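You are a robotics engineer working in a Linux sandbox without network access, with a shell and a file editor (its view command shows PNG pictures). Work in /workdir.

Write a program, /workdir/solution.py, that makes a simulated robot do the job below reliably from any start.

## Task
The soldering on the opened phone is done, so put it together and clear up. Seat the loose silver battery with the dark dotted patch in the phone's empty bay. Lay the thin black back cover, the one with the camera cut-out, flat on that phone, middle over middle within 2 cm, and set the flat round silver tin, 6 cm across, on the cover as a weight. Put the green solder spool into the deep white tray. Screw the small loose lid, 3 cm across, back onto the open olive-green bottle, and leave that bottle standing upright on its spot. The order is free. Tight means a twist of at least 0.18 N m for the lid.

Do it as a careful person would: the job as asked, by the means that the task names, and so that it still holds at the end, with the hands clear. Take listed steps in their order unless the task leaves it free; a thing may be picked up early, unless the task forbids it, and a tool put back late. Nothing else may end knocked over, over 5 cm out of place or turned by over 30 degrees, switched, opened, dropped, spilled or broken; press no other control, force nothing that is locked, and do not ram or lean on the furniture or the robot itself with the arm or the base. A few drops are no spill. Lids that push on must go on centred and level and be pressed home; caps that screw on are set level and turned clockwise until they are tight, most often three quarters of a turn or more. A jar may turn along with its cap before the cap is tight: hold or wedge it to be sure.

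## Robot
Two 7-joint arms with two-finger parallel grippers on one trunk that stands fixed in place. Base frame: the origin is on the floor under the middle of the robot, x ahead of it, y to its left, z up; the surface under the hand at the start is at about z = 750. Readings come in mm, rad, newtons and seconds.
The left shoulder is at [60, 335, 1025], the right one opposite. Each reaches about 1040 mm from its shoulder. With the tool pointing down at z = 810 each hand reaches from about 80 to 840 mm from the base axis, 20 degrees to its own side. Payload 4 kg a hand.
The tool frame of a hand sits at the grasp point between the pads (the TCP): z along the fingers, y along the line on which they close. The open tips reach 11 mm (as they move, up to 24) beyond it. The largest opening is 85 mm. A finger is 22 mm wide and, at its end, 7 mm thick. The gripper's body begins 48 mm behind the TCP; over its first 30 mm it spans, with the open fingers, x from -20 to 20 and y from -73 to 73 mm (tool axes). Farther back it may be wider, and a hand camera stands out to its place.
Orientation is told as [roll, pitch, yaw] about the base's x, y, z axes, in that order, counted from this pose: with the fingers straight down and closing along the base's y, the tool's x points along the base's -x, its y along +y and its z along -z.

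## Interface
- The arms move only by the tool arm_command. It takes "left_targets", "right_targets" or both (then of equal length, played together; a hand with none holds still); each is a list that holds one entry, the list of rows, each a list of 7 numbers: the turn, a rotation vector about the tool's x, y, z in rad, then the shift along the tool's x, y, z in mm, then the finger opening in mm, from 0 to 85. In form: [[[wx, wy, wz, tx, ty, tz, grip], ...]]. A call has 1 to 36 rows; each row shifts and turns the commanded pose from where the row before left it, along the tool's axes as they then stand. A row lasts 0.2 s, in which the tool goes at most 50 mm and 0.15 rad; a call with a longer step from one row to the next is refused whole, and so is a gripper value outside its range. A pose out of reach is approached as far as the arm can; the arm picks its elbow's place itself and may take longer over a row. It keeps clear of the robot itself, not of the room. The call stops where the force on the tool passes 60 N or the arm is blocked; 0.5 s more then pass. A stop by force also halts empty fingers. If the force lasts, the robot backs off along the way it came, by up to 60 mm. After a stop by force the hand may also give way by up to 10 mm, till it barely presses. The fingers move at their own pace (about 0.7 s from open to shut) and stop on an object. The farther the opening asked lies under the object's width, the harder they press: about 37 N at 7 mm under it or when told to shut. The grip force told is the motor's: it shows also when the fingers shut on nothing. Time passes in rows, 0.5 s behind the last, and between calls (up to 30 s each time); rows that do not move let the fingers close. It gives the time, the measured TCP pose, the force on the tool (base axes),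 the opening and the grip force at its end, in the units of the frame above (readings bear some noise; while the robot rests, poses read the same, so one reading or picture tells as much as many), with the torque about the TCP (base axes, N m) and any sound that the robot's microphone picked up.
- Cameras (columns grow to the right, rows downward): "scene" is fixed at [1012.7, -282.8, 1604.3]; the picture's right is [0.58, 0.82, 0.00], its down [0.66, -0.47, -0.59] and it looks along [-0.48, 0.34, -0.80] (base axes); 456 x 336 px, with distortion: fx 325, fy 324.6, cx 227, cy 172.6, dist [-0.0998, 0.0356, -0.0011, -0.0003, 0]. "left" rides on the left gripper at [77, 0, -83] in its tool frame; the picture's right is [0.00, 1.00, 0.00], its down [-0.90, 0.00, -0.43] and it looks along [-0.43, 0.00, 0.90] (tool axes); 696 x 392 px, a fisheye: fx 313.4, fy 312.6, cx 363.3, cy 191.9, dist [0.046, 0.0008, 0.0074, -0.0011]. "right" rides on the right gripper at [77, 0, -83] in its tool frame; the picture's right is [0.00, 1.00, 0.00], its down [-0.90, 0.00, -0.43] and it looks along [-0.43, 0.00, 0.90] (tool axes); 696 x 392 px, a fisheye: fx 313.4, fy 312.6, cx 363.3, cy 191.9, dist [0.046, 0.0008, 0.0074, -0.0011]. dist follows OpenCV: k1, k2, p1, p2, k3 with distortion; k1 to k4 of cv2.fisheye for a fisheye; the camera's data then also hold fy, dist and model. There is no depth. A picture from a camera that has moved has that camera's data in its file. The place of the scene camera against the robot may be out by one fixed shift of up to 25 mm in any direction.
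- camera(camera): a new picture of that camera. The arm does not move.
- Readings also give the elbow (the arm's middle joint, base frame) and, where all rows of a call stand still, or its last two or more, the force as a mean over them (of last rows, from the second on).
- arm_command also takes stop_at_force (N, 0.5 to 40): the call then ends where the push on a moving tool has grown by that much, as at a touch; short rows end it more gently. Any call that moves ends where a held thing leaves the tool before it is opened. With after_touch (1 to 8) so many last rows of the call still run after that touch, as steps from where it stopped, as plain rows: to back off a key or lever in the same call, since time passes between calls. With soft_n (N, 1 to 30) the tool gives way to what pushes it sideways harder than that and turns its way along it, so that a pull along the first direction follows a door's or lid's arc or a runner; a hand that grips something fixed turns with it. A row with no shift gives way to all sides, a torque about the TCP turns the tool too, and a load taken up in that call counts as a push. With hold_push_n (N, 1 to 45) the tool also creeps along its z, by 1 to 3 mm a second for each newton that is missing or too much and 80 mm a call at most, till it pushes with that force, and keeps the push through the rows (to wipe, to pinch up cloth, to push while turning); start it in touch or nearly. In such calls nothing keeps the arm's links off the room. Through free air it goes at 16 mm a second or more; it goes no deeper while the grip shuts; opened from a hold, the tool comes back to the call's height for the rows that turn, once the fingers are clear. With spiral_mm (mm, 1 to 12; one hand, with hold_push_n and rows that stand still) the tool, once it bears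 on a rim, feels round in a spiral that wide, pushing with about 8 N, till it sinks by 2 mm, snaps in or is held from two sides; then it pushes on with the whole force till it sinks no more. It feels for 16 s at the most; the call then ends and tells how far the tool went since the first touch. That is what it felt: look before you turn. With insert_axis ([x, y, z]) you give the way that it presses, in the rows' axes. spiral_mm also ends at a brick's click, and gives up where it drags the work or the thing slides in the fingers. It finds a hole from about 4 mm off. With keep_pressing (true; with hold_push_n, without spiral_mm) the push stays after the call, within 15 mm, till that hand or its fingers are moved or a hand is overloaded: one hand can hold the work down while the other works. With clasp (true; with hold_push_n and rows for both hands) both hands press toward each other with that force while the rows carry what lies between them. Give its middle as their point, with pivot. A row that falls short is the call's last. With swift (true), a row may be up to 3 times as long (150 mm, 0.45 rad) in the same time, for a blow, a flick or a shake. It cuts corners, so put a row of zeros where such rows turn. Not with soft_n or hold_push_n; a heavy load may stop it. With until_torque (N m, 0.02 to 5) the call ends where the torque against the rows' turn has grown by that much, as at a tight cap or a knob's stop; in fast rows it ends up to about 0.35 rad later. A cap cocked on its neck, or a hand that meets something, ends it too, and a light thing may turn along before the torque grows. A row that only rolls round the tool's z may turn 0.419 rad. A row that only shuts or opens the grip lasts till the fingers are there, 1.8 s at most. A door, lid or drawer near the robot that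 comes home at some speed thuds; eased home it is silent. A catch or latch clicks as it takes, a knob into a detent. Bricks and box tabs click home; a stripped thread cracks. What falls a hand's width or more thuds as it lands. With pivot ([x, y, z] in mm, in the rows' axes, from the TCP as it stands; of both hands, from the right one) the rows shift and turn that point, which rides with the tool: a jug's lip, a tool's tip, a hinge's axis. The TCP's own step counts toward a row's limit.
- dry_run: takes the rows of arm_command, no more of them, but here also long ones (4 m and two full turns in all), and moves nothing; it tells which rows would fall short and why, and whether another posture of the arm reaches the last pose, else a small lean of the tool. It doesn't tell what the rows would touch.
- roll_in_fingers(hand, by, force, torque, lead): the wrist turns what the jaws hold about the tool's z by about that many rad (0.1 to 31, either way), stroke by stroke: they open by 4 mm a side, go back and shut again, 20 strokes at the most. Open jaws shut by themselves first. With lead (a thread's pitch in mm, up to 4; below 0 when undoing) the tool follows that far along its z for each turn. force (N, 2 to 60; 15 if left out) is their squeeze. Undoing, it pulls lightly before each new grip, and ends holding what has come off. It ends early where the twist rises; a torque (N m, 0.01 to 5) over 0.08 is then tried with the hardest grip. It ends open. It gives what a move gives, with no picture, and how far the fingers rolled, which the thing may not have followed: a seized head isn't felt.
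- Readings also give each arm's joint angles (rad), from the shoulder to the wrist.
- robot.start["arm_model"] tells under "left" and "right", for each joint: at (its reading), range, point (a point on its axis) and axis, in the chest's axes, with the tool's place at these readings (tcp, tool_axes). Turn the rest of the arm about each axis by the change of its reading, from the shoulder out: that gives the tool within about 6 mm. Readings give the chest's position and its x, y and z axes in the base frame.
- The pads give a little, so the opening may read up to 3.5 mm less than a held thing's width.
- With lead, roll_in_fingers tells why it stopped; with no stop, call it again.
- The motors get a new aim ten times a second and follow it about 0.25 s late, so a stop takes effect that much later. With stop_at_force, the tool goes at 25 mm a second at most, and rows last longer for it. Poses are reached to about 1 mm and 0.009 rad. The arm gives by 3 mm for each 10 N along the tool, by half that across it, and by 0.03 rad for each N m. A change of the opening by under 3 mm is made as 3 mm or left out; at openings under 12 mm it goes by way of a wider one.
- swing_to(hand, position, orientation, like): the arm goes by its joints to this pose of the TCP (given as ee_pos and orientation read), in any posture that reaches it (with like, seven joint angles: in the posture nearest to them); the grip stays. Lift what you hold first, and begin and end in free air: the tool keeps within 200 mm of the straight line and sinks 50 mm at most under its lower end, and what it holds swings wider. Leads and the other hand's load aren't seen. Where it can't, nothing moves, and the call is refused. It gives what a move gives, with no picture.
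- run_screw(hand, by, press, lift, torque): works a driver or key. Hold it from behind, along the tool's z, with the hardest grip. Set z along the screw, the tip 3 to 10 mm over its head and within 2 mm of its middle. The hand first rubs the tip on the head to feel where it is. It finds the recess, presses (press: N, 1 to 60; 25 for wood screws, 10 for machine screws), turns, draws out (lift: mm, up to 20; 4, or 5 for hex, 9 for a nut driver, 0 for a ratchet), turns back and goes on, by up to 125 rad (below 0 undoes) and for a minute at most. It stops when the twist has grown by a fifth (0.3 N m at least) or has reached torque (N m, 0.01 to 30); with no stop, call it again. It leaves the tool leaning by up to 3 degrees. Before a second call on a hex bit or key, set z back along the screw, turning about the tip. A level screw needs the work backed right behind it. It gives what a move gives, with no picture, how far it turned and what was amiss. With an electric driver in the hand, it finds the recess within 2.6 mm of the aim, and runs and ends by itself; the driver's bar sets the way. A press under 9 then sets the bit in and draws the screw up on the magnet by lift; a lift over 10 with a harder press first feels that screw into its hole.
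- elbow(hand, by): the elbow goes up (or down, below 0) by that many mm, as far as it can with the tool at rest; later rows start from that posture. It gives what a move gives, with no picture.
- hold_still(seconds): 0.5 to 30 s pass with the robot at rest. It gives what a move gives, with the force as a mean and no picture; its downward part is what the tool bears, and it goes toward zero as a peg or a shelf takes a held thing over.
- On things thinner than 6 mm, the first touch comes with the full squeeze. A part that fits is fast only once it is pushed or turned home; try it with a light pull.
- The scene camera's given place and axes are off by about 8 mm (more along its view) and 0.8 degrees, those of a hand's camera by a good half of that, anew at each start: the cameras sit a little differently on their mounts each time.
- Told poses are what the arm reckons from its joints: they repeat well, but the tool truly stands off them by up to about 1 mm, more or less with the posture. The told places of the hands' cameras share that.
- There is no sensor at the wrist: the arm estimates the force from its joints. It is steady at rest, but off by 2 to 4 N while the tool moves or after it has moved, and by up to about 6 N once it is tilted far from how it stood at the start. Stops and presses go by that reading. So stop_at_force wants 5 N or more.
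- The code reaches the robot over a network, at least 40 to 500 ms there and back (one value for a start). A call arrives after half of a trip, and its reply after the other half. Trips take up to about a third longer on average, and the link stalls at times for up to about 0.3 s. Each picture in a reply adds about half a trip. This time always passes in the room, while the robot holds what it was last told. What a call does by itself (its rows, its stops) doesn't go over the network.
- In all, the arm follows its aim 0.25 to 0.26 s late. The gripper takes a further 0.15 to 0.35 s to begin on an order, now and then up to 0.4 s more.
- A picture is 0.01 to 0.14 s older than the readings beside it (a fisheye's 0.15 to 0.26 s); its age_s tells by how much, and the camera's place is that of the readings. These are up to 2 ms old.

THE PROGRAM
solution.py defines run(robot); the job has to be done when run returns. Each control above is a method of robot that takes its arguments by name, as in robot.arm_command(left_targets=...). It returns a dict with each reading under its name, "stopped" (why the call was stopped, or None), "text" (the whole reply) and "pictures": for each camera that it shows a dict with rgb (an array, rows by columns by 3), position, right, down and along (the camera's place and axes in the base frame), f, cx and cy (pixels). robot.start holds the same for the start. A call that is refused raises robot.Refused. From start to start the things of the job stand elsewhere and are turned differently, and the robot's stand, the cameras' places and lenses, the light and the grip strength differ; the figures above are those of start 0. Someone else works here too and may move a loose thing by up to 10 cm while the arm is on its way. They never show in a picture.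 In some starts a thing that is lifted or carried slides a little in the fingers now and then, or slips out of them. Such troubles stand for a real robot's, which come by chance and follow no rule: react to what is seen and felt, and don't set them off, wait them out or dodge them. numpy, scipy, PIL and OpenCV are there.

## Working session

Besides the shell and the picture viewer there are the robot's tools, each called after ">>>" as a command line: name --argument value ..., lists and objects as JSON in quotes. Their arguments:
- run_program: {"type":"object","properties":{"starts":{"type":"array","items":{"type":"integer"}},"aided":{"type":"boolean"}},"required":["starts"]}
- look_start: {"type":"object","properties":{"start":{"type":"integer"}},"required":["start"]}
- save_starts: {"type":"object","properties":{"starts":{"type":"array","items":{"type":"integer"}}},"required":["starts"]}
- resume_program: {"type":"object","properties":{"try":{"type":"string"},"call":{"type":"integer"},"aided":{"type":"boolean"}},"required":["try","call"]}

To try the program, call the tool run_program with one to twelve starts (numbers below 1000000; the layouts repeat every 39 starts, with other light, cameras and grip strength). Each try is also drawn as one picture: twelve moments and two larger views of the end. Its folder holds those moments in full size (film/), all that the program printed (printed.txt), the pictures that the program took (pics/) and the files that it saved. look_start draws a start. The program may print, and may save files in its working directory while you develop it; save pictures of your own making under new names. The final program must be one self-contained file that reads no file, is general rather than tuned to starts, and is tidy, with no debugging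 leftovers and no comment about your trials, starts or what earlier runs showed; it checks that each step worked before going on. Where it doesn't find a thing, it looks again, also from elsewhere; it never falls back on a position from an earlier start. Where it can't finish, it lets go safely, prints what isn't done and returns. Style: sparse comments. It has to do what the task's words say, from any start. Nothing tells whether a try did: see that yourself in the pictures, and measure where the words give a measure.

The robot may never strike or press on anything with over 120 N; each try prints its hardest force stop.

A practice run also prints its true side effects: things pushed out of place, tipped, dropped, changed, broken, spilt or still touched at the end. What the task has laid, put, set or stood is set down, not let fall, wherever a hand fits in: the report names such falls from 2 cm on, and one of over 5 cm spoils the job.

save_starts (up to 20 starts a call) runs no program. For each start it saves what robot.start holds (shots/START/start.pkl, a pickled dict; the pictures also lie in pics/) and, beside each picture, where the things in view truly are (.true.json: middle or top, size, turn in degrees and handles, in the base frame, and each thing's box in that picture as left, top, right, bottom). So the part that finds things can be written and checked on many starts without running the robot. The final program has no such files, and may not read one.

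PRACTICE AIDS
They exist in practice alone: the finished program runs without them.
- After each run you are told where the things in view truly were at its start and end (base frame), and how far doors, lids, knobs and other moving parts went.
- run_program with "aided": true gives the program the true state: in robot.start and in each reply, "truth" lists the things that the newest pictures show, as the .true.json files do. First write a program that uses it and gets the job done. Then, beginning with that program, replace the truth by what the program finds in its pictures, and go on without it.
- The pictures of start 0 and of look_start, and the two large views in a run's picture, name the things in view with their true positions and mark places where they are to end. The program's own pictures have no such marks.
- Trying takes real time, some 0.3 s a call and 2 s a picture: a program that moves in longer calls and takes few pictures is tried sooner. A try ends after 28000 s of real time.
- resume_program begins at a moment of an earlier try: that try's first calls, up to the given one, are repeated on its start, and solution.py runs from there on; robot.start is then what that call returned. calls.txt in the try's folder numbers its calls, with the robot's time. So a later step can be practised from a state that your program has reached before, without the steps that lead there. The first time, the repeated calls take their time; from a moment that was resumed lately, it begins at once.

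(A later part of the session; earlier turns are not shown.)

>>> run_program --starts '[108,112,114,115,116,117,118,119]' --aided true

```text
start 108: the program ran to its end; ended at 847 s after 426 calls; force stops 0; side effects: none; picture: runs/038_start108/film.png
truly, at the start (base frame, mm): phone battery middle [624.0, 252.0, 754.0], turned 88.0 degrees; phone battery bay top [424.0, -5.0, 755.0], turned -90.0 degrees; back cover middle [550.0, 103.0, 765.0], turned -85.0 degrees; opened phone middle [424.0, 13.0, 756.0], turned -90.0 degrees; alcohol pad tin middle [870.0, 278.0, 757.0], turned -102.0 degrees; solder spool middle [489.0, 289.0, 765.0], turned -120.0 degrees; white tray top [763.0, -54.0, 753.0], turned -86.0 degrees; flux bottle middle [733.0, 266.0, 791.0], turned -58.0 degrees; lamp head middle [471.0, -230.0, 1115.0], turned to -0.0 degrees (shut 0.0, open 50.0); secondary mouse button middle [455.0, 359.0, 771.0], turned to -0.0 degrees (shut 0.0, open 2.0); primary mouse button middle [456.0, 393.0, 771.0], turned to -0.0 degrees (shut 0.0, open 2.0); computer mouse middle [426.0, 376.0, 771.0], turned -91.0 degrees; opening pick middle [501.0, -54.0, 753.0], turned -123.0 degrees; precision screwdriver middle [459.0, -133.0, 762.0], turned 15.0 degrees; tweezers middle [470.0, -128.0, 755.0], turned -130.0 degrees; tweezers leg middle [478.0, -125.0, 755.0], turned to -0.0 degrees (shut 0.0, open 4.0)
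truly, at the end (base frame, mm): phone battery middle [424.0, -6.0, 757.0], turned -90.0 degrees; phone battery bay top [424.0, -6.0, 755.0], turned -90.0 degrees; back cover middle [512.0, 79.0, 761.0], turned -84.0 degrees; opened phone middle [424.0, 13.0, 756.0], turned -90.0 degrees; alcohol pad tin middle [870.0, 278.0, 757.0], turned -102.0 degrees; solder spool middle [759.0, -51.0, 767.0], turned 164.0 degrees; white tray top [763.0, -54.0, 753.0], turned -86.0 degrees; flux bottle middle [736.0, 264.0, 791.0], turned -63.0 degrees; lid middle [736.0, 264.0, 831.0], turned 34.0 degrees; heating plate switch middle [645.0, 520.0, 773.0], slid to -0.0 (shut 0.0, open 8.0); job sheet middle [514.0, 390.0, 752.0], its own corners [[456.0, 455.0, 750.0], [435.0, 352.0, 752.0], [572.0, 324.0, 752.0], [593.0, 427.0, 752.0]], 100% lying open; mouse pad middle [506.0, 315.0, 751.0], turned -90.0 degrees; mouse wheel middle [454.0, 376.0, 777.0], turned to -0.0 degrees (shut 0.0, open 360.0); primary mouse button middle [456.0, 393.0, 771.0], turned to -0.0 degrees (shut 0.0, open 2.0); secondary mouse button middle [455.0, 359.0, 771.0], turned to -0.0 degrees (shut 0.0, open 2.0); toothbrush middle [805.0, 390.0, 758.0], turned -86.0 degrees
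truly, parts that move: lamp head turns from 0 (shut) to 50 (open) degrees: -0 at the start, -0 to -0 on the way, -0 at the end; secondary mouse button turns from 0 (shut) to 2 (open) degrees: -0 at the start, -0 to -0 on the way, -0 at the end; primary mouse button turns from 0 (shut) to 2 (open) degrees: -0 at the start, -0 to -0 on the way, -0 at the end; tweezers leg turns from 0 (shut) to 4 (open) degrees: -0 at the start, -0 to -0 on the way, -0 at the end; focus knob turns from -150 (shut) to 150 (open) degrees: -0.7 at the start, -0.7 to -0.7 on the way, -0.7 at the end; mouse wheel turns from 0 (shut) to 360 (open) degrees: -0 at the start, -0 to -0 on the way, -0 at the end; holder jaw slides from 0 (shut) to 35 (open) mm: -0 at the start, -0 to -0 on the way, -0 at the end; heating plate switch slides from 0 (shut) to 8 (open) mm: -0 at the start, -0 to -0 on the way, -0 at the end
lay_cover: the left arm did not get there (stopped in row 4 (left hand): the held thing left the tool; the commanded pose is now the measured one)
lay_cover: the fingers did not get round the cover
lay_cover: the fingers did not get round the cover
lay_cover: the cover is not in the fingers
lay_cover: the cover is not in the fingers
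lay_cover: the fingers did not get round the cover
lay_cover: the fingers did not get round the cover
lay_cover: the fingers did not get round the cover
lay_cover: the fingers did not get round the cover
lay_cover: the fingers did not get round the cover
lay_cover: the cover is not in the fingers
lay_cover: the fingers did not get round the cover
Not done: cover onto the phone; tin onto the cover
t 846.7

start 112: the program ran to its end; ended at 680 s after 384 calls; force stops 0; side effects: none; picture: runs/038_start112/film.png
truly, at the start (base frame, mm): phone battery middle [545.0, 208.0, 754.0], turned 106.0 degrees; phone battery bay top [424.0, -55.0, 755.0], turned -90.0 degrees; back cover middle [550.0, 53.0, 765.0], turned -85.0 degrees; opened phone middle [424.0, -37.0, 756.0], turned -90.0 degrees; alcohol pad tin middle [838.0, 85.0, 757.0], turned 60.0 degrees; solder spool middle [391.0, 218.0, 765.0], turned -156.0 degrees; white tray top [791.0, -126.0, 753.0], turned 67.0 degrees; flux bottle middle [709.0, 116.0, 791.0], turned -99.0 degrees; lamp head middle [471.0, -280.0, 1115.0], turned to -0.0 degrees (shut 0.0, open 50.0); gooseneck lamp middle [511.0, -331.0, 947.0], turned -90.0 degrees; precision screwdriver middle [459.0, -183.0, 762.0], turned 15.0 degrees; tweezers middle [470.0, -178.0, 755.0], turned -130.0 degrees; tweezers leg middle [478.0, -175.0, 755.0], turned to -0.0 degrees (shut 0.0, open 4.0); secondary mouse button middle [455.0, 309.0, 771.0], turned to -0.0 degrees (shut 0.0, open 2.0); opening pick middle [501.0, -104.0, 753.0], turned -123.0 degrees; fan rotor middle [543.0, -258.0, 782.0], turned to 0.0 degrees (shut 0.0, open 360.0)
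truly, at the end (base frame, mm): phone battery bay top [424.0, -55.0, 755.0], turned -90.0 degrees; back cover middle [423.0, -36.0, 762.0], turned -90.0 degrees; opened phone middle [423.0, -36.0, 756.0], turned -90.0 degrees; alcohol pad tin middle [423.0, -35.0, 770.0], turned 32.0 degrees; solder spool middle [791.0, -125.0, 767.0], turned -44.0 degrees; white tray top [791.0, -126.0, 753.0], turned 67.0 degrees; flux bottle middle [709.0, 117.0, 791.0], turned -146.0 degrees; desolder wick reel middle [643.0, 50.0, 766.0], turned -80.0 degrees; board holder middle [615.0, 74.0, 764.0], turned -90.0 degrees; holder jaw middle [616.0, 33.0, 767.0], slid to -0.0 (shut 0.0, open 35.0); sim card middle [618.0, -4.0, 753.0], turned -98.0 degrees; cleaning sponge middle [800.0, 200.0, 761.0]; rosin pot middle [629.0, -32.0, 758.0], turned -90.0 degrees; phone case middle [512.0, 56.0, 758.0], turned -85.0 degrees; lid middle [538.0, 263.0, 757.0], turned -86.0 degrees; sim card holder middle [498.0, 65.0, 755.0], turned -85.0 degrees
truly, parts that move: lamp head turns from 0 (shut) to 50 (open) degrees: -0 at the start, -0 to -0 on the way, -0 at the end; tweezers leg turns from 0 (shut) to 4 (open) degrees: -0 at the start, -0 to -0 on the way, -0 at the end; secondary mouse button turns from 0 (shut) to 2 (open) degrees: -0 at the start, -0 to -0 on the way, -0 at the end; fan rotor turns from 0 (shut) to 360 (open) degrees: 0 at the start, 0 to 0 on the way, 0 at the end; primary mouse button turns from 0 (shut) to 2 (open) degrees: -0 at the start, -0 to -0 on the way, -0 at the end; mouse wheel turns from 0 (shut) to 360 (open) degrees: -0 at the start, -0 to -0 on the way, -0 at the end; holder jaw slides from 0 (shut) to 35 (open) mm: -0 at the start, -0 to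 -0 on the way, -0 at the end; heating plate switch slides from 0 (shut) to 8 (open) mm: -0 at the start, -0 to -0 on the way, -0 at the end
close_bottle: the bottle has been moved
close_bottle: the lid was not found
close_bottle: the lid was not found
close_bottle: the lid was not found
return_bottle: the left arm did not get there (stopped in row 7 (left hand): the held thing left the tool; the commanded pose is now the measured one)
Not done: lid tight on the bottle
t 680.1

start 114: the program ran to its end; ended at 398 s after 195 calls; force stops 0; side effects: none; picture: runs/038_start114/film.png
truly, at the start (base frame, mm): phone battery middle [616.0, 221.0, 754.0], turned -71.0 degrees; phone battery bay top [424.0, -55.0, 755.0], turned -90.0 degrees; back cover middle [550.0, 53.0, 765.0], turned -85.0 degrees; opened phone middle [424.0, -37.0, 756.0], turned -90.0 degrees; alcohol pad tin middle [747.0, 10.0, 757.0], turned -119.0 degrees; solder spool middle [493.0, 230.0, 765.0], turned -110.0 degrees; white tray top [729.0, -183.0, 753.0], turned -90.0 degrees; flux bottle middle [932.0, 42.0, 791.0], turned 2.0 degrees; lamp head middle [471.0, -280.0, 1115.0], turned to -0.0 degrees (shut 0.0, open 50.0); gooseneck lamp middle [511.0, -331.0, 947.0], turned -90.0 degrees; mouse wheel middle [454.0, 326.0, 777.0], turned to -0.0 degrees (shut 0.0, open 360.0); secondary mouse button middle [455.0, 309.0, 771.0], turned to -0.0 degrees (shut 0.0, open 2.0); primary mouse button middle [456.0, 343.0, 771.0], turned to -0.0 degrees (shut 0.0, open 2.0); fan rotor middle [543.0, -258.0, 782.0], turned to 0.0 degrees (shut 0.0, open 360.0); mouse pad middle [506.0, 265.0, 751.0], turned -90.0 degrees; computer mouse middle [426.0, 326.0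, 771.0], turned -91.0 degrees
truly, at the end (base frame, mm): phone battery bay top [424.0, -55.0, 755.0], turned -90.0 degrees; back cover middle [423.0, -37.0, 762.0], turned -90.0 degrees; opened phone middle [423.0, -37.0, 756.0], turned -90.0 degrees; alcohol pad tin middle [424.0, -36.0, 770.0], turned -138.0 degrees; solder spool middle [729.0, -182.0, 767.0], turned -104.0 degrees; white tray top [729.0, -183.0, 753.0], turned -90.0 degrees; flux bottle middle [933.0, 42.0, 791.0], turned -6.0 degrees; lid middle [933.0, 42.0, 831.0], turned 13.0 degrees; lid middle [1000.0, 100.0, 860.0], turned -90.0 degrees; alcohol bottle middle [1000.0, 100.0, 806.0], turned -90.0 degrees; small plastic cup middle [1000.0, 0.0, 770.0], turned -90.0 degrees; cleaning sponge middle [800.0, 200.0, 761.0]; needle cap middle [1011.0, 247.0, 798.0], turned -90.0 degrees; big plastic cup middle [1000.0, -100.0, 785.0], turned -90.0 degrees; needle bottle middle [1000.0, 230.0, 774.0], turned -90.0 degrees; eject pin middle [900.0, -181.0, 753.0], turned -90.0 degrees
truly, parts that move: lamp head turns from 0 (shut) to 50 (open) degrees: -0 at the start, -0 to -0 on the way, -0 at the end; mouse wheel turns from 0 (shut) to 360 (open) degrees: -0 at the start, -0 to -0 on the way, -0 at the end; secondary mouse button turns from 0 (shut) to 2 (open) degrees: -0 at the start, -0 to -0 on the way, -0 at the end; primary mouse button turns from 0 (shut) to 2 (open) degrees: -0 at the start, -0 to -0 on the way, -0 at the end; fan rotor turns from 0 (shut) to 360 (open) degrees: 0 at the start, 0 to 0 on the way, 0 at the end; holder jaw slides from 0 (shut) to 35 (open) mm: -0 at the start, -0 to -0 on the way, -0 at the end; heating plate switch slides from 0 (shut) to 8 (open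) mm: -0 at the start, -0 to -0 on the way, -0 at the end; heat dial turns from 0 (shut) to 180 (open) degrees: 0 at the start, 0 to 0 on the way, 0 at the end
All done.
t 397.8

start 115: the program ran to its end; ended at 744 s after 420 calls; force stops 0; side effects: none; picture: runs/038_start115/film.png
truly, at the start (base frame, mm): phone battery middle [571.0, 260.0, 754.0], turned 16.0 degrees; phone battery bay top [424.0, -5.0, 755.0], turned -90.0 degrees; back cover middle [550.0, 103.0, 765.0], turned -85.0 degrees; opened phone middle [424.0, 13.0, 756.0], turned -90.0 degrees; alcohol pad tin middle [782.0, 40.0, 757.0], turned 87.0 degrees; solder spool middle [475.0, 239.0, 765.0], turned 74.0 degrees; white tray top [729.0, -133.0, 753.0], turned -90.0 degrees; flux bottle middle [913.0, 22.0, 791.0], turned -127.0 degrees; lamp head middle [471.0, -230.0, 1115.0], turned to -0.0 degrees (shut 0.0, open 50.0); gooseneck lamp middle [511.0, -281.0, 947.0], turned -90.0 degrees; precision screwdriver middle [459.0, -133.0, 762.0], turned 15.0 degrees; secondary mouse button middle [455.0, 359.0, 771.0], turned to -0.0 degrees (shut 0.0, open 2.0); tweezers middle [470.0, -128.0, 755.0], turned -130.0 degrees; tweezers leg middle [478.0, -125.0, 755.0], turned to -0.0 degrees (shut 0.0, open 4.0); mouse pad middle [506.0, 315.0, 751.0], turned -90.0 degrees; fan rotor middle [543.0, -208.0, 782.0], turned to 0.0 degrees (shut 0.0, open 360.0)
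truly, at the end (base frame, mm): phone battery bay top [423.0, -7.0, 755.0], turned -89.0 degrees; back cover middle [423.0, 12.0, 762.0], turned -89.0 degrees; opened phone middle [423.0, 12.0, 756.0], turned -89.0 degrees; alcohol pad tin middle [424.0, 12.0, 770.0], turned 80.0 degrees; solder spool middle [726.0, -131.0, 767.0], turned 89.0 degrees; white tray top [729.0, -133.0, 753.0], turned -90.0 degrees; flux bottle middle [913.0, 21.0, 791.0], turned -129.0 degrees; lid middle [913.0, 21.0, 831.0], turned 177.0 degrees; lid middle [1000.0, 150.0, 860.0], turned -90.0 degrees; small plastic cup middle [1000.0, 50.0, 770.0], turned -90.0 degrees; alcohol bottle middle [1000.0, 150.0, 806.0], turned -90.0 degrees; big plastic cup middle [1000.0, -50.0, 785.0], turned -90.0 degrees; eject pin middle [900.0, -131.0, 753.0], turned -90.0 degrees; cleaning sponge middle [800.0, 250.0, 761.0]; desolder wick reel middle [643.0, 100.0, 766.0], turned -80.0 degrees; white tray middle [729.0, -133.0, 766.0], turned -90.0 degrees
truly, parts that move: lamp head turns from 0 (shut) to 50 (open) degrees: -0 at the start, -0 to -0 on the way, -0 at the end; secondary mouse button turns from 0 (shut) to 2 (open) degrees: -0 at the start, -0 to -0 on the way, -0 at the end; tweezers leg turns from 0 (shut) to 4 (open) degrees: -0 at the start, -0 to -0 on the way, -0 at the end; fan rotor turns from 0 (shut) to 360 (open) degrees: 0 at the start, 0 to 0 on the way, 0 at the end; primary mouse button turns from 0 (shut) to 2 (open) degrees: -0 at the start, -0 to -0 on the way, -0 at the end; mouse wheel turns from 0 (shut) to 360 (open) degrees: -0 at the start, -0 to -0 on the way, -0 at the end; holder jaw slides from 0 (shut) to 35 (open) mm: -0 at the start, -0 to -0 on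 the way, -0 at the end; heating plate switch slides from 0 (shut) to 8 (open) mm: -0 at the start, -0 to -0 on the way, -0 at the end
stow_spool: the fingers did not get round the spool
seat_battery: the left arm did not get there (stopped in row 13 (left hand): the held thing left the tool; the commanded pose is now the measured one)
seat_battery: the left arm did not get there (stopped in row 1 (left hand): the held thing left the tool; the commanded pose is now the measured one)
seat_battery: the left arm did not get there (stopped in row 8 (left hand): the held thing left the tool; the commanded pose is now the measured one)
seat_battery: the fingers did not get round the battery
seat_battery: the fingers did not get round the battery
seat_battery: the fingers did not get round the battery
close_bottle: the left arm did not get there (stopped in row 13 (left hand): the held thing left the tool; the commanded pose is now the measured one)
All done.
t 743.8

start 116: the program ran to its end; ended at 452 s after 239 calls; force stops 0; side effects: none; picture: runs/038_start116/film.png
truly, at the start (base frame, mm): phone battery middle [549.0, 214.0, 754.0], turned 109.0 degrees; phone battery bay top [424.0, -55.0, 755.0], turned -90.0 degrees; back cover middle [550.0, 53.0, 765.0], turned -85.0 degrees; opened phone middle [424.0, -37.0, 756.0], turned -90.0 degrees; alcohol pad tin middle [737.0, 338.0, 757.0], turned 95.0 degrees; solder spool middle [419.0, 236.0, 765.0], turned -2.0 degrees; white tray top [789.0, -58.0, 753.0], turned -176.0 degrees; flux bottle middle [729.0, 163.0, 791.0], turned -85.0 degrees; lamp head middle [471.0, -280.0, 1115.0], turned to -0.0 degrees (shut 0.0, open 50.0); secondary mouse button middle [455.0, 309.0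, 771.0], turned to -0.0 degrees (shut 0.0, open 2.0); primary mouse button middle [456.0, 343.0, 771.0], turned to -0.0 degrees (shut 0.0, open 2.0); computer mouse middle [426.0, 326.0, 771.0], turned -91.0 degrees; mouse pad middle [506.0, 265.0, 751.0], turned -90.0 degrees; job sheet middle [514.0, 340.0, 752.0], its own corners [[455.0, 405.0, 750.0], [435.0, 302.0, 752.0], [572.0, 274.0, 752.0], [593.0, 377.0, 752.0]], 100% lying open; lid middle [410.0, 100.0, 758.0], turned -90.0 degrees; sim card holder middle [498.0, 65.0, 755.0], turned -85.0 degrees
truly, at the end (base frame, mm): phone battery bay top [423.0, -56.0, 755.0], turned -89.0 degrees; back cover middle [422.0, -38.0, 762.0], turned -90.0 degrees; opened phone middle [422.0, -38.0, 756.0], turned -89.0 degrees; alcohol pad tin middle [424.0, -37.0, 770.0], turned 56.0 degrees; solder spool middle [790.0, -59.0, 767.0], turned -104.0 degrees; white tray top [789.0, -58.0, 753.0], turned -176.0 degrees; flux bottle middle [731.0, 163.0, 791.0], turned -102.0 degrees; lid middle [731.0, 163.0, 831.0], turned 110.0 degrees; cleaning sponge middle [800.0, 200.0, 761.0]; board holder middle [615.0, 74.0, 764.0], turned -90.0 degrees; desolder wick reel middle [643.0, 50.0, 766.0], turned -80.0 degrees; holder jaw middle [615.0, 33.0, 767.0], slid to -0.0 (shut 0.0, open 35.0); mouse pad middle [506.0, 265.0, 751.0], turned -90.0 degrees; sim card middle [618.0, -4.0, 753.0], turned -98.0 degrees; phone case middle [512.0, 56.0, 758.0], turned -85.0 degrees; toothbrush middle [805.0, 340.0, 758.0], turned -86.0 degrees
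truly, parts that move: lamp head turns from 0 (shut) to 50 (open) degrees: -0 at the start, -0 to -0 on the way, -0 at the end; secondary mouse button turns from 0 (shut) to 2 (open) degrees: -0 at the start, -0 to -0 on the way, -0 at the end; primary mouse button turns from 0 (shut) to 2 (open) degrees: -0 at the start, -0 to -0 on the way, -0 at the end; mouse wheel turns from 0 (shut) to 360 (open) degrees: -0 at the start, -0 to -0 on the way, -0 at the end; holder jaw slides from 0 (shut) to 35 (open) mm: -0 at the start, -0 to -0 on the way, -0 at the end; heating plate switch slides from 0 (shut) to 8 (open) mm: -0 at the start, -0 to -0 on the way, -0 at the end; tweezers leg turns from 0 (shut) to 4 (open) degrees: -0 at the start, -0 to -0 on the way, -0 at the end; speaker plate screw turns from 0 (shut) to 1080 (open) degrees: 0 at the start, 0 to 0 on the way, 0 at the end
seat_battery: the left arm did not get there (stopped in row 15 (left hand): the held thing left the tool; the commanded pose is now the measured one)
weigh_cover: the left arm did not get there (stopped in row 4 (left hand): the held thing left the tool; the commanded pose is now the measured one)
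close_bottle: the left arm did not get there (stopped in row 8 (left hand): the held thing left the tool; the commanded pose is now the measured one)
All done.
t 451.8

start 117: the program ran to its end; ended at 441 s after 193 calls; force stops 0; side effects: none; picture: runs/038_start117/film.png
truly, at the start (base frame, mm): phone battery middle [564.0, 221.0, 754.0], turned -90.0 degrees; phone battery bay top [374.0, -55.0, 755.0], turned -90.0 degrees; back cover middle [500.0, 53.0, 765.0], turned -85.0 degrees; opened phone middle [374.0, -37.0, 756.0], turned -90.0 degrees; alcohol pad tin middle [870.0, 209.0, 757.0], turned -20.0 degrees; solder spool middle [480.0, 192.0, 765.0], turned -114.0 degrees; white tray top [679.0, -183.0, 753.0], turned -90.0 degrees; flux bottle middle [701.0, -1.0, 791.0], turned -90.0 degrees; lamp head middle [421.0, -280.0, 1115.0], turned to -0.0 degrees (shut 0.0, open 50.0); mouse wheel middle [404.0, 326.0, 777.0], turned to -0.0 degrees (shut 0.0, open 360.0); secondary mouse button middle [405.0, 309.0, 771.0], turned to -0.0 degrees (shut 0.0, open 2.0); primary mouse button middle [406.0, 343.0, 771.0], turned to -0.0 degrees (shut 0.0, open 2.0); mouse pad middle [456.0, 265.0, 751.0], turned -90.0 degrees; job sheet middle [464.0, 340.0, 752.0], its own corners [[405.0, 405.0, 750.0], [385.0, 302.0, 752.0], [522.0, 274.0, 752.0], [543.0, 377.0, 752.0]], 100% lying open; computer mouse middle [376.0, 326.0, 771.0], turned -91.0 degrees; gooseneck lamp middle [461.0, -331.0, 947.0], turned -90.0 degrees
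truly, at the end (base frame, mm): phone battery bay top [375.0, -56.0, 755.0], turned -90.0 degrees; back cover middle [375.0, -38.0, 762.0], turned -90.0 degrees; opened phone middle [375.0, -38.0, 756.0], turned -90.0 degrees; alcohol pad tin middle [376.0, -37.0, 770.0], turned -60.0 degrees; solder spool middle [681.0, -182.0, 767.0], turned -64.0 degrees; white tray top [679.0, -183.0, 753.0], turned -90.0 degrees; flux bottle middle [702.0, -2.0, 791.0], turned -88.0 degrees; lid middle [702.0, -2.0, 831.0], turned 121.0 degrees; desolder wick reel middle [593.0, 50.0, 766.0], turned -80.0 degrees; rosin pot middle [579.0, -32.0, 758.0], turned -90.0 degrees; board holder middle [565.0, 74.0, 764.0], turned -90.0 degrees; sim card middle [568.0, -4.0, 753.0], turned -98.0 degrees; cap of the black glue tube middle [586.0, -109.0, 770.0], turned 26.0 degrees; phone case middle [462.0, 56.0, 758.0], turned -85.0 degrees; cleaning sponge middle [750.0, 200.0, 761.0]; black glue tube middle [587.0, -169.0, 765.0], turned 26.0 degrees
truly, parts that move: lamp head turns from 0 (shut) to 50 (open) degrees: -0 at the start, -0 to -0 on the way, -0 at the end; mouse wheel turns from 0 (shut) to 360 (open) degrees: -0 at the start, -0 to -0 on the way, -0 at the end; secondary mouse button turns from 0 (shut) to 2 (open) degrees: -0 at the start, -0 to -0 on the way, -0 at the end; primary mouse button turns from 0 (shut) to 2 (open) degrees: -0 at the start, -0 to -0 on the way, -0 at the end; holder jaw slides from 0 (shut) to 35 (open) mm: -0 at the start, -0 to -0 on the way, -0 at the end; heating plate switch slides from 0 (shut) to 8 (open) mm: -0 at the start, -0 to -0 on the way, -0 at the end; fan switch slides from 0 (shut) to 6 (open) mm: -0 at the start,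 -0 to -0 on the way, -0 at the end; tweezers leg turns from 0 (shut) to 4 (open) degrees: -0 at the start, -0 to -0 on the way, -0 at the end
All done.
t 440.4

start 118: the program ran to its end; ended at 530 s after 289 calls; force stops 0; side effects: none; picture: runs/038_start118/film.png
truly, at the start (base frame, mm): phone battery middle [539.0, 216.0, 754.0], turned -82.0 degrees; phone battery bay top [374.0, -55.0, 755.0], turned -90.0 degrees; back cover middle [500.0, 54.0, 765.0], turned -85.0 degrees; opened phone middle [374.0, -36.0, 756.0], turned -90.0 degrees; alcohol pad tin middle [649.0, 206.0, 757.0], turned 101.0 degrees; solder spool middle [431.0, 209.0, 765.0], turned 4.0 degrees; white tray top [679.0, -183.0, 753.0], turned -90.0 degrees; flux bottle middle [843.0, 47.0, 791.0], turned -82.0 degrees; lamp head middle [421.0, -280.0, 1115.0], turned to -0.0 degrees (shut 0.0, open 50.0); gooseneck lamp middle [461.0, -330.0, 947.0], turned -90.0 degrees; mouse wheel middle [403.0, 326.0, 777.0], turned to -0.0 degrees (shut 0.0, open 360.0); secondary mouse button middle [405.0, 309.0, 771.0], turned to -0.0 degrees (shut 0.0, open 2.0); mouse pad middle [455.0, 265.0, 751.0], turned -90.0 degrees; primary mouse button middle [406.0, 343.0, 771.0], turned to -0.0 degrees (shut 0.0, open 2.0); job sheet middle [464.0, 340.0, 752.0], its own corners [[405.0, 405.0, 750.0], [384.0, 303.0, 752.0], [522.0, 275.0, 752.0], [543.0, 377.0, 752.0]], 100% lying open; computer mouse middle [375.0, 327.0, 771.0], turned -91.0 degrees
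truly, at the end (base frame, mm): phone battery bay top [374.0, -55.0, 755.0], turned -90.0 degrees; back cover middle [374.0, -36.0, 762.0], turned -90.0 degrees; opened phone middle [374.0, -36.0, 756.0], turned -90.0 degrees; alcohol pad tin middle [371.0, -35.0, 770.0], turned 64.0 degrees; solder spool middle [682.0, -183.0, 767.0], turned 43.0 degrees; white tray top [679.0, -183.0, 753.0], turned -90.0 degrees; flux bottle middle [844.0, 47.0, 791.0], turned -86.0 degrees; lid middle [844.0, 47.0, 831.0], turned 117.0 degrees; lid middle [950.0, 100.0, 860.0], turned -90.0 degrees; alcohol bottle middle [950.0, 100.0, 806.0], turned -90.0 degrees; cleaning sponge middle [750.0, 200.0, 761.0]; small plastic cup middle [950.0, 0.0, 770.0], turned -90.0 degrees; desolder wick reel middle [593.0, 51.0, 766.0], turned -80.0 degrees; needle cap middle [961.0, 247.0, 798.0], turned -90.0 degrees; big plastic cup middle [950.0, -100.0, 785.0], turned -90.0 degrees; needle bottle middle [950.0, 230.0, 774.0], turned -90.0 degrees
truly, parts that move: lamp head turns from 0 (shut) to 50 (open) degrees: -0 at the start, -0 to -0 on the way, -0 at the end; mouse wheel turns from 0 (shut) to 360 (open) degrees: -0 at the start, -0 to -0 on the way, -0 at the end; secondary mouse button turns from 0 (shut) to 2 (open) degrees: -0 at the start, -0 to -0 on the way, -0 at the end; primary mouse button turns from 0 (shut) to 2 (open) degrees: -0 at the start, -0 to -0 on the way, -0 at the end; holder jaw slides from 0 (shut) to 35 (open) mm: -0 at the start, -0 to -0 on the way, -0 at the end; heating plate switch slides from 0 (shut) to 8 (open) mm: -0 at the start, -0 to -0 on the way, -0 at the end; fan switch slides from 0 (shut) to 6 (open) mm: -0 at the start, -0 to -0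 on the way, -0 at the end; tweezers leg turns from 0 (shut) to 4 (open) degrees: -0 at the start, -0 to -0 on the way, -0 at the end
seat_battery: the left arm did not get there (stopped in row 6 (left hand): the held thing left the tool; the commanded pose is now the measured one)
seat_battery: the left arm did not get there (stopped in row 4 (left hand): the held thing left the tool; the commanded pose is now the measured one)
seat_battery: the left arm did not get there (stopped in row 5 (left hand): the held thing left the tool; the commanded pose is now the measured one)
seat_battery: the left arm did not get there (stopped in row 1 (left hand): the held thing left the tool; the commanded pose is now the measured one)
All done.
t 529.9

start 119: the program ran to its end; ended at 442 s after 209 calls; force stops 0; side effects: none; picture: runs/038_start119/film.png
truly, at the start (base frame, mm): phone battery middle [547.0, 253.0, 754.0], turned 176.0 degrees; phone battery bay top [374.0, -5.0, 755.0], turned -90.0 degrees; back cover middle [500.0, 103.0, 765.0], turned -85.0 degrees; opened phone middle [374.0, 13.0, 756.0], turned -90.0 degrees; alcohol pad tin middle [687.0, 53.0, 757.0], turned 158.0 degrees; solder spool middle [447.0, 255.0, 765.0], turned 75.0 degrees; white tray top [778.0, -167.0, 753.0], turned -88.0 degrees; flux bottle middle [690.0, 227.0, 791.0], turned -172.0 degrees; lamp head middle [421.0, -230.0, 1115.0], turned to -0.0 degrees (shut 0.0, open 50.0); crumpled tissue middle [504.0, -72.0, 763.0]; opening pick middle [451.0, -54.0, 753.0], turned -123.0 degrees; silicone repair mat middle [457.0, -27.0, 753.0], turned -90.0 degrees; tweezers middle [420.0, -128.0, 755.0], turned -130.0 degrees; tweezers leg middle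 [428.0, -125.0, 755.0], turned to -0.0 degrees (shut 0.0, open 4.0); precision screwdriver middle [409.0, -133.0, 762.0], turned 15.0 degrees; secondary mouse button middle [405.0, 359.0, 771.0], turned to -0.0 degrees (shut 0.0, open 2.0)
truly, at the end (base frame, mm): phone battery bay top [376.0, -5.0, 755.0], turned -90.0 degrees; back cover middle [376.0, 13.0, 762.0], turned -90.0 degrees; opened phone middle [376.0, 13.0, 756.0], turned -90.0 degrees; alcohol pad tin middle [375.0, 13.0, 770.0], turned 153.0 degrees; solder spool middle [778.0, -167.0, 767.0], turned 132.0 degrees; white tray top [778.0, -167.0, 753.0], turned -88.0 degrees; flux bottle middle [691.0, 225.0, 791.0], turned 176.0 degrees; lid middle [691.0, 225.0, 831.0], turned 112.0 degrees; job sheet middle [464.0, 390.0, 752.0], its own corners [[405.0, 455.0, 750.0], [385.0, 352.0, 752.0], [522.0, 324.0, 752.0], [543.0, 427.0, 752.0]], 100% lying open; mouse pad middle [456.0, 315.0, 751.0], turned -90.0 degrees; cleaning sponge middle [750.0, 250.0, 761.0]; secondary mouse button middle [405.0, 359.0, 771.0], turned to -0.0 degrees (shut 0.0, open 2.0); toothbrush middle [755.0, 390.0, 758.0], turned -86.0 degrees; primary mouse button middle [406.0, 393.0, 771.0], turned to -0.0 degrees (shut 0.0, open 2.0); board holder middle [565.0, 124.0, 764.0], turned -90.0 degrees; computer mouse middle [376.0, 376.0, 771.0], turned -91.0 degrees
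truly, parts that move: lamp head turns from 0 (shut) to 50 (open) degrees: -0 at the start, -0 to -0 on the way, -0 at the end; tweezers leg turns from 0 (shut) to 4 (open) degrees: -0 at the start, -0 to -0 on the way, -0 at the end; secondary mouse button turns from 0 (shut) to 2 (open) degrees: -0 at the start, -0 to -0 on the way, -0 at the end; mouse wheel turns from 0 (shut) to 360 (open) degrees: -0 at the start, -0 to -0 on the way, -0 at the end; primary mouse button turns from 0 (shut) to 2 (open) degrees: -0 at the start, -0 to -0 on the way, -0 at the end; holder jaw slides from 0 (shut) to 35 (open) mm: -0 at the start, -0 to -0 on the way, -0 at the end; board corner screw turns from 0 (shut) to 1080 (open) degrees: 0 at the start, 0 to 0 on the way, 0 at the end; speaker corner screw turns from 0 (shut) to 1080 (open) degrees: 0 at the start, 0 to 0 on the way, 0 at the end
lay_cover: the cover is not in the fingers
weigh_cover: the left arm did not get there (stopped in row 4 (left hand): the held thing left the tool; the commanded pose is now the measured one)
weigh_cover: the left arm did not get there (stopped in row 6 (left hand): the held thing left the tool; the commanded pose is now the measured one)
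All done.
t 442.3
```

```bash
cd /workdir; sort -k2 -n /tmp/mem.txt | tail -2; cat slide.py; awk '/===== lay_cover/{f=1} /===== close_bottle/{f=0} f{print}' runs/038_start108/trace.txt | grep -v "go<fly\|pic \[\|draw_back\|LOC cover 2" | cut -c1-150 | head -120
```

```text
19:34:34 2222 1762 17
19:34:32 2242 1741 17
import sys,pickle,glob,numpy as np
from scipy.spatial.transform import Rotation as Ro
W={'phone battery':65,'back cover':74,'lid':31.5,'alcohol pad tin':60,'solder spool':50,'flux bottle':51.5}
for d in sys.argv[1:]:
    L=pickle.load(open(d+'/log.pkl','rb')); rd={}; cur=None; out=[]
    for i,(n,k,r) in enumerate(L):
        rd.update({a:b for a,b in r.items() if a.startswith('left_')})
        if n=='camera': continue
        p=np.array(rd['left_ee_pos']); R=Ro.from_euler('xyz',rd['left_orientation']).as_matrix()@np.diag([-1,1,-1])
        held=None
        if rd['left_gripper_force']>5:
            for t in r.get('truth',[]):
                if t['name'] in W and abs(rd['left_finger_gap']-W[t['name']])<3 and np.linalg.norm(t['centre']-p)<45: held=t
        if held:
            rel=R.T@(held['centre']-p)
            if cur is None or cur[0]!=held['name']: cur=[held['name'],i,rel,held.get('tilt')]
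            elif np.linalg.norm(rel-cur[2])>2 or abs(held.get('tilt',0)-cur[3])>2:
                out.append(f"{cur[0]}@{i} {np.round(cur[2]).tolist()}->{np.round(rel).tolist()} tilt {cur[3]}->{held.get('tilt')}"); cur[2:]=rel,held.get('tilt')
        elif rd['left_gripper_force']<5: cur=None
        if 'left the tool' in (r.get('stopped') or ''): out.append(f"SLIP {cur and cur[0]}@{i}(grip@{cur and cur[1]})")
    print(d,'; '.join(out))
===== lay_cover
     LOC cover 1 0.94 [552.  103.6] -85.0 z765.5  err [2.  0.6] 0.0 ztrue [763.0, 767.0] tilt 0 
103 t201 l go<pick<lay [551.2, 102.7, 807.3] F [0.5, 0.3, 1.5] g 85.1 q    
104 t205 l touch<pick<lay [551.9, 102.8, 772.4] F [-0.5, 2.1, 2.1] g 85.8 q  stopped in row 17 (left hand): the force on the tool changed by as muc  
105 t206 l go<pick<lay [550.7, 104.4, 775.1] F [1.0, 0.8, -1.0] g 85.1 q    
106 t207 l set_grip<grip<pick [552.3, 104.3, 778.3] F [1.6, 1.7, 4.3] g 73.9 q    
107 t209 l go<carry<carry_round [552.3, 104.4, 808.4] F [2.0, 0.2, -2.5] g 73.9 q    
108 t210 l go<carry<carry_round [488.8, 58.2, 809.1] F [1.6, 0.2, -0.4] g 68.8 q  stopped in row 4 (left hand): the held thing left the tool; the comm
!!!!! let_go the left arm did not get there (stopped in row 4 (left hand): the held thing left the tool; the commanded pose is now the measured one)
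109 t211 l set_grip<let_go<let_go [488.7, 58.2, 809.2] F [1.8, 0.1, -0.6] g 84.8 q    
     SET cover 2 0.95 [516.3  80.1] -84.4 z760.7 [-5.  2.] err [ 2.3 -0.9] -0.4 ztrue [754.0, 769.0] tilt 4 
     SET cover 2 0.95 [516.3  80.2] -84.4 z760.7 [-5.  2.] err [ 2.3 -0.8] -0.4 ztrue [754.0, 769.0] tilt 4 
     SET cover 2 0.82 [515.   80.8] -83.8 z770.8  err [ 1.  -0.2] 0.2 ztrue [754.0, 769.0] tilt 4 
     LOC cover 1 0.96 [515.5  80.9] -83.2 z760.7  err [ 1.5 -0.1] 0.8 ztrue [754.0, 769.0] tilt 4 
122 t237 l go<pick<lay [515.4, 83.1, 801.8] F [1.0, 0.1, 1.2] g 84.5 q    
123 t242 l touch<pick<lay [515.5, 82.4, 765.5] F [0.0, 0.6, 1.7] g 84.8 q  stopped in row 18 (left hand): the force on the tool changed by as muc  
124 t243 l go<pick<lay [515.4, 81.6, 770.9] F [-0.7, 2.0, 1.2] g 84.8 q    
125 t244 l set_grip<grip<pick [515.4, 81.6, 771.2] F [-1.6, 2.0, 2.9] g 81.6 q    
126 t245 l set_grip<pick<lay [515.5, 81.6, 770.1] F [-0.7, 1.7, 1.8] g 83.8 q    
127 t246 l go<pick<lay [515.5, 81.5, 769.3] F [-0.7, 1.6, 2.0] g 83.8 q    
128 t248 l set_grip<grip<pick [515.4, 81.5, 769.8] F [-0.7, 1.8, 3.2] g 81.6 q    
129 t249 l set_grip<pick<lay [515.5, 81.6, 768.5] F [-0.3, 1.6, 1.4] g 83.8 q    
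     SET cover 2 0.94 [517.2  79.8] -83.8 z760.9 [-5.  1.] err [ 2.2 -1.2] -0.8 ztrue [754.0, 769.0] tilt 4 
     SET cover 2 0.94 [517.2  79.9] -83.8 z760.8 [-5.  1.] err [ 2.2 -1.1] -0.8 ztrue [754.0, 769.0] tilt 4 
     SET cover 2 0.87 [516.9  80.1] -84.0 z770.7 [3. 3.] err [ 1.9 -0.9] -1.0 ztrue [754.0, 769.0] tilt 4 
!!!!! let_go the fingers did not get round the cover
139 t267 l set_grip<let_go<let_go [521.5, 178.5, 925.7] F [0.0, 1.1, -2.5] g 83.8 q    
     LOC cover 1 0.97 [517.2  80.6] -83.2 z760.9  err [ 2.2 -0.4] -0.2 ztrue [754.0, 769.0] tilt 4 
143 t276 l go<pick<lay [516.9, 81.6, 801.6] F [0.6, -0.3, 0.9] g 83.8 q    
144 t279 l touch<pick<lay [517.7, 82.3, 770.4] F [-1.1, 1.5, 3.0] g 84.5 q  stopped in row 13 (left hand): the force on the tool changed by as muc  
145 t280 l go<pick<lay [516.4, 80.9, 773.7] F [-1.5, 0.8, 2.1] g 83.8 q    
146 t281 l set_grip<grip<pick [518.4, 80.8, 776.2] F [0.5, 1.3, 6.9] g 70.4 q    
147 t283 l set_grip<pick<lay [518.4, 80.8, 776.2] F [-0.8, 0.8, 2.6] g 84.5 q    
     SET cover 2 0.94 [512.8  79.9] -84.3 z761.3 [-5.  0.] err [ 1.8 -1.1] -0.3 ztrue [754.0, 769.0] tilt 4 
     SET cover 2 0.94 [512.8  79.8] -84.3 z761.2 [-5.  0.] err [ 1.8 -1.2] -0.3 ztrue [754.0, 769.0] tilt 4 
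     SET cover 2 0.89 [512.6  79.7] -84.1 z767.6 [-0.  6.] err [ 1.6 -1.3] -0.1 ztrue [754.0, 769.0] tilt 4 
!!!!! let_go the fingers did not get round the cover
157 t300 l set_grip<let_go<let_go [523.3, 177.6, 925.3] F [0.7, 1.2, -0.3] g 84.5 q    
     LOC cover 1 0.93 [512.4  78.9] -84.1 z761.3  err [ 1.4 -2.1] -0.1 ztrue [754.0, 769.0] tilt 4 
161 t306 l go<pick<lay [512.1, 79.2, 801.8] F [2.3, 1.3, -0.4] g 84.5 q    
162 t310 l touch<pick<lay [512.0, 79.4, 769.3] F [1.8, 1.0, 1.1] g 84.5 q  stopped in row 14 (left hand): the force on the tool changed by as muc  
163 t310 l go<pick<lay [512.9, 80.0, 772.0] F [0.9, 0.7, -0.1] g 83.8 q    
164 t312 l set_grip<grip<pick [512.8, 79.4, 775.6] F [-0.8, 0.5, 4.5] g 70.7 q    
165 t313 l go<carry<carry_round [512.7, 79.6, 810.9] F [-1.2, -0.4, -0.3] g 70.4 q    
!!!!! let_go the cover is not in the fingers
166 t315 l set_grip<let_go<let_go [512.8, 79.7, 810.5] F [-1.3, -0.3, -0.3] g 84.5 q    
     SET cover 2 0.93 [521.2  80.3] -83.5 z761.3 [-5.  1.] err [ 2.2 -0.7] -0.5 ztrue [754.0, 769.0] tilt 4 
     SET cover 2 0.93 [521.2  80.4] -83.4 z761.3 [-5.  1.] err [ 2.2 -0.6] -0.4 ztrue [754.0, 769.0] tilt 4 
     SET cover 2 0.88 [520.5  80.2] -82.9 z768.1 [-0.  5.] err [ 1.5 -0.8] 0.1 ztrue [754.0, 769.0] tilt 4 
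     LOC cover 1 0.96 [520.8  80.8] -82.5 z761.3  err [ 1.8 -0.2] 0.5 ztrue [754.0, 769.0] tilt 4 
179 t339 l go<pick<lay [521.4, 81.8, 801.9] F [2.1, -0.2, -1.4] g 83.8 q    
180 t342 l touch<pick<lay [521.3, 81.4, 773.5] F [2.5, -0.8, 2.0] g 84.5 q  stopped in row 11 (left hand): the force on the tool changed by as muc  
181 t343 l go<touch<pick [520.8, 81.3, 777.5] F [2.9, -0.8, 0.4] g 83.8 q    
182 t345 l touch<pick<lay [521.7, 82.0, 773.7] F [3.7, -0.4, 1.4] g 84.5 q  stopped in row 6 (left hand): the force on the tool changed by as much  
183 t346 l go<pick<lay [520.6, 81.8, 777.0] F [4.4, -0.2, -0.9] g 84.5 q    
184 t347 l set_grip<grip<pick [520.7, 81.1, 781.1] F [1.3, -0.5, 6.8] g 70.7 q    
185 t348 l go<carry<carry_round [520.1, 81.3, 815.2] F [1.9, 0.6, -0.8] g 70.1 q    
!!!!! let_go the cover is not in the fingers
186 t350 l set_grip<let_go<let_go [519.8, 81.1, 814.3] F [1.6, 0.4, -1.0] g 83.8 q    
     SET cover 2 0.93 [521.5  79.9] -83.1 z761.4 [-4.  1.] err [ 1.5 -1.1] -0.1 ztrue [754.0, 769.0] tilt 4 
     SET cover 2 0.93 [521.5  80.3] -83.2 z761.2 [-5.  1.] err [ 1.5 -0.7] -0.2 ztrue [754.0, 769.0] tilt 4 
     SET cover 2 0.86 [521.2  80. ] -83.0 z770.9 [3. 4.] err [ 1.2 -1. ] 0.0 ztrue [754.0, 769.0] tilt 4 
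     LOC cover 1 0.96 [521.1  80.7] -82.2 z761.2  err [ 1.1 -0.3] 0.8 ztrue [754.0, 769.0] tilt 4 
199 t375 l go<pick<lay [520.7, 81.6, 802.0] F [0.3, 0.8, 1.3] g 84.5 q    
200 t379 l touch<pick<lay [520.6, 81.3, 768.2] F [-0.7, 0.6, 1.7] g 84.5 q  stopped in row 16 (left hand): the force on the tool changed by as muc  
201 t380 l go<pick<lay [521.7, 82.4, 771.8] F [0.3, -0.1, -1.2] g 84.5 q    
202 t381 l set_grip<grip<pick [522.1, 82.2, 772.4] F [0.9, 0.7, 2.2] g 81.3 q    
203 t384 l set_grip<pick<lay [521.8, 82.2, 772.5] F [0.5, 0.1, -0.3] g 83.8 q    
     SET cover 2 0.93 [522.9  80.1] -82.5 z761.3 [-5.  0.] err [ 1.9 -0.9] -0.5 ztrue [754.0, 769.0] tilt 4 
     SET cover 2 0.93 [522.9  80.1] -82.5 z761.4 [-5.  1.] err [ 1.9 -0.9] -0.5 ztrue [754.0, 769.0] tilt 4 
     SET cover 2 0.83 [522.7  81.1] -82.3 z772.0  err [1.7 0.1] -0.3 ztrue [754.0, 769.0] tilt 4 
!!!!! let_go the fingers did not get round the cover
213 t401 l set_grip<let_go<let_go [529.1, 178.8, 925.0] F [-1.0, 1.0, 1.2] g 83.8 q    
     LOC cover 1 0.96 [522.9  80.7] -81.5 z761.4  err [ 1.9 -0.3] 0.5 ztrue [754.0, 769.0] tilt 4 
217 t410 l go<pick<lay [523.5, 82.2, 802.0] F [0.5, -0.6, -0.6] g 83.8 q    
218 t413 l touch<pick<lay [524.1, 82.1, 776.1] F [0.5, 1.0, 1.4] g 83.8 q  stopped in row 11 (left hand): the force on the tool changed by as muc  
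219 t414 l go<touch<pick [524.1, 82.1, 779.4] F [0.9, 0.3, -0.9] g 83.8 q    
220 t416 l touch<pick<lay [523.0, 81.3, 773.1] F [1.8, 0.6, 0.9] g 83.8 q  stopped in row 7 (left hand): the force on the tool changed by as much  
221 t417 l go<pick<lay [522.5, 82.1, 776.0] F [1.1, 2.0, -0.4] g 83.8 q    
222 t418 l set_grip<grip<pick [522.8, 82.2, 776.4] F [2.3, 2.4, 0.8] g 70.1 q    
223 t419 l set_grip<pick<lay [522.1, 82.2, 776.0] F [1.1, 2.1, -0.7] g 83.8 q    
     SET cover 2 0.93 [517.   79.1] -83.2 z761.8 [-5. -1.] err [ 1.  -0.9] -0.2 ztrue [754.0, 769.0] tilt 4 
     SET cover 2 0.93 [517.   79.1] -83.2 z761.8 [-5. -1.] err [ 1.  -0.9] -0.2 ztrue [754.0, 769.0] tilt 4 
     SET cover 2 0.87 [516.9  79.3] -82.9 z768.4 [-1.  7.] err [ 0.9 -0.7] 0.1 ztrue [754.0, 769.0] tilt 4 
!!!!! let_go the fingers did not get round the cover
233 t437 l set_grip<let_go<let_go [528.8, 178.4, 925.3] F [-0.1, 0.3, -1.7] g 83.8 q    
     LOC cover 1 0.97 [517.   79.5] -82.1 z761.8  err [ 1.  -0.5] 0.9 ztrue [754.0, 769.0] tilt 4 
237 t446 l go<pick<lay [516.7, 80.6, 802.4] F [-1.3, 1.8, -0.5] g 83.8 q    
238 t448 l touch<pick<lay [516.2, 81.3, 776.6] F [-0.2, 2.4, 1.9] g 84.5 q  stopped in row 10 (left hand): the force on the tool changed by as muc  
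239 t449 l go<touch<pick [515.7, 81.0, 779.6] F [-0.3, 2.0, -1.4] g 83.8 q    
240 t451 l touch<pick<lay [516.9, 80.5, 777.5] F [-0.1, 0.8, 0.7] g 84.5 q  stopped in row 4 (left hand): the force on the tool changed by as much  
243 t456 l go<probe<<lambda> [460.9, 71.7, 815.3] F [1.2, -0.6, -0.6] g 19.5 q    
244 t459 l touch<probe<<lambda> [461.3, 71.7, 788.4] F [0.8, 1.4, 0.9] g 19.5 q  stopped in row 12 (left hand): the force on the tool changed by as mu
245 t462 l go<probe<<lambda> [572.6, 86.9, 813.9] F [0.0, 0.0, 1.3] g 19.5 q    
246 t465 l touch<probe<<lambda> [573.2, 87.4, 787.4] F [0.0, -0.7, 0.0] g 19.5 q  stopped in row 14 (left hand): the force on the tool changed by as m
250 t470 l go<probe<nudge [516.4, 80.1, 815.7] F [0.3, -0.8, -2.0] g 19.5 q    
251 t474 l touch<probe<nudge [516.6, 79.2, 787.9] F [0.7, -1.4, 1.3] g 19.5 q  stopped in row 12 (left hand): the force on the tool changed by as muc 
252 t477 l go<nudge<make_room [537.7, 81.1, 787.7] F [-3.6, -1.4, 7.6] g 19.8 q    
253 t479 l go<probe<nudge [540.2, 84.8, 810.3] F [0.0, -0.1, 0.3] g 19.5 q    
254 t481 l touch<probe<nudge [539.7, 81.9, 788.6] F [-0.8, -1.2, 1.9] g 19.5 q  stopped in row 9 (left hand): the force on the tool changed by as much
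255 t482 l go<touch<probe [540.0, 82.1, 791.4] F [0.1, -0.6, 1.1] g 19.5 q    
256 t484 l touch<probe<nudge [539.6, 82.7, 788.8] F [-0.7, -0.9, 2.7] g 19.5 q  stopped in row 5 (left hand): the force on the tool changed by as much
     SET cover 2 0.93 [517.9  79.3] -83.0 z762.1 [-5. -1.] err [ 0.9 -0.7] 0.0 ztrue [754.0, 769.0] tilt 4 
     SET cover 2 0.93 [517.9  79.3] -83.0 z762.2 [-5. -1.] err [ 0.9 -0.7] -0.0 ztrue [754.0, 769.0] tilt 4 
     SET cover 2 0.82 [517.8  79.5] -82.9 z772.1 [2. 3.] err [ 0.8 -0.5] 0.1 ztrue [754.0, 769.0] tilt 4 
!!!!! let_go the fingers did not get round the cover
266 t502 l set_grip<let_go<let_go [522.8, 176.5, 925.9] F [-0.1, 1.1, 1.0] g 85.1 q    
     LOC cover 1 0.94 [517.5  78.1] -83.0 z762.1  err [ 0.5 -1.9] -0.0 ztrue [754.0, 769.0] tilt 4 
270 t508 l go<pick<lay [517.1, 79.9, 802.1] F [0.5, 0.5, -0.8] g 85.1 q    
271 t512 l touch<pick<lay [516.9, 79.3, 767.1] F [0.6, 1.1, 2.9] g 81.6 q  stopped in row 17 (left hand): the force on the tool changed by as muc  
272 t513 l go<pick<lay [517.4, 79.9, 770.7] F [0.0, 0.2, -1.0] g 84.5 q    
273 t515 l set_grip<grip<pick [517.4, 79.9, 771.1] F [-0.2, 0.4, 0.1] g 81.3 q    
274 t516 l set_grip<pick<lay [517.5, 79.8, 769.9] F [0.4, 0.2, -1.1] g 83.8 q    
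275 t517 l go<pick<lay [517.6, 79.8, 769.9] F [0.4, 0.2, -1.0] g 83.8 q    
276 t519 l set_grip<grip<pick [517.6, 79.7, 769.5] F [0.2, 0.5, -0.2] g 81.3 q    
277 t520 l set_grip<pick<lay [517.6, 79.8, 769.6] F [0.0, 0.2, -1.7] g 83.8 q    
280 t525 l go<probe<<lambda> [573.7, 85.2, 814.7] F [-0.5, -0.3, -0.2] g 19.8 q    
281 t528 l touch<probe<<lambda> [573.2, 84.9, 788.8] F [0.5, -0.2, 2.6] g 19.8 q  stopped in row 11 (left hand): the force on the tool changed by as m
282 t530 l go<probe<<lambda> [461.8, 71.1, 815.4] F [0.4, -1.1, -0.9] g 19.8 q    
283 t533 l touch<probe<<lambda> [462.2, 71.2, 788.7] F [0.5, 1.7, 0.5] g 19.8 q  stopped in row 11 (left hand): the force on the tool changed by as mu
```

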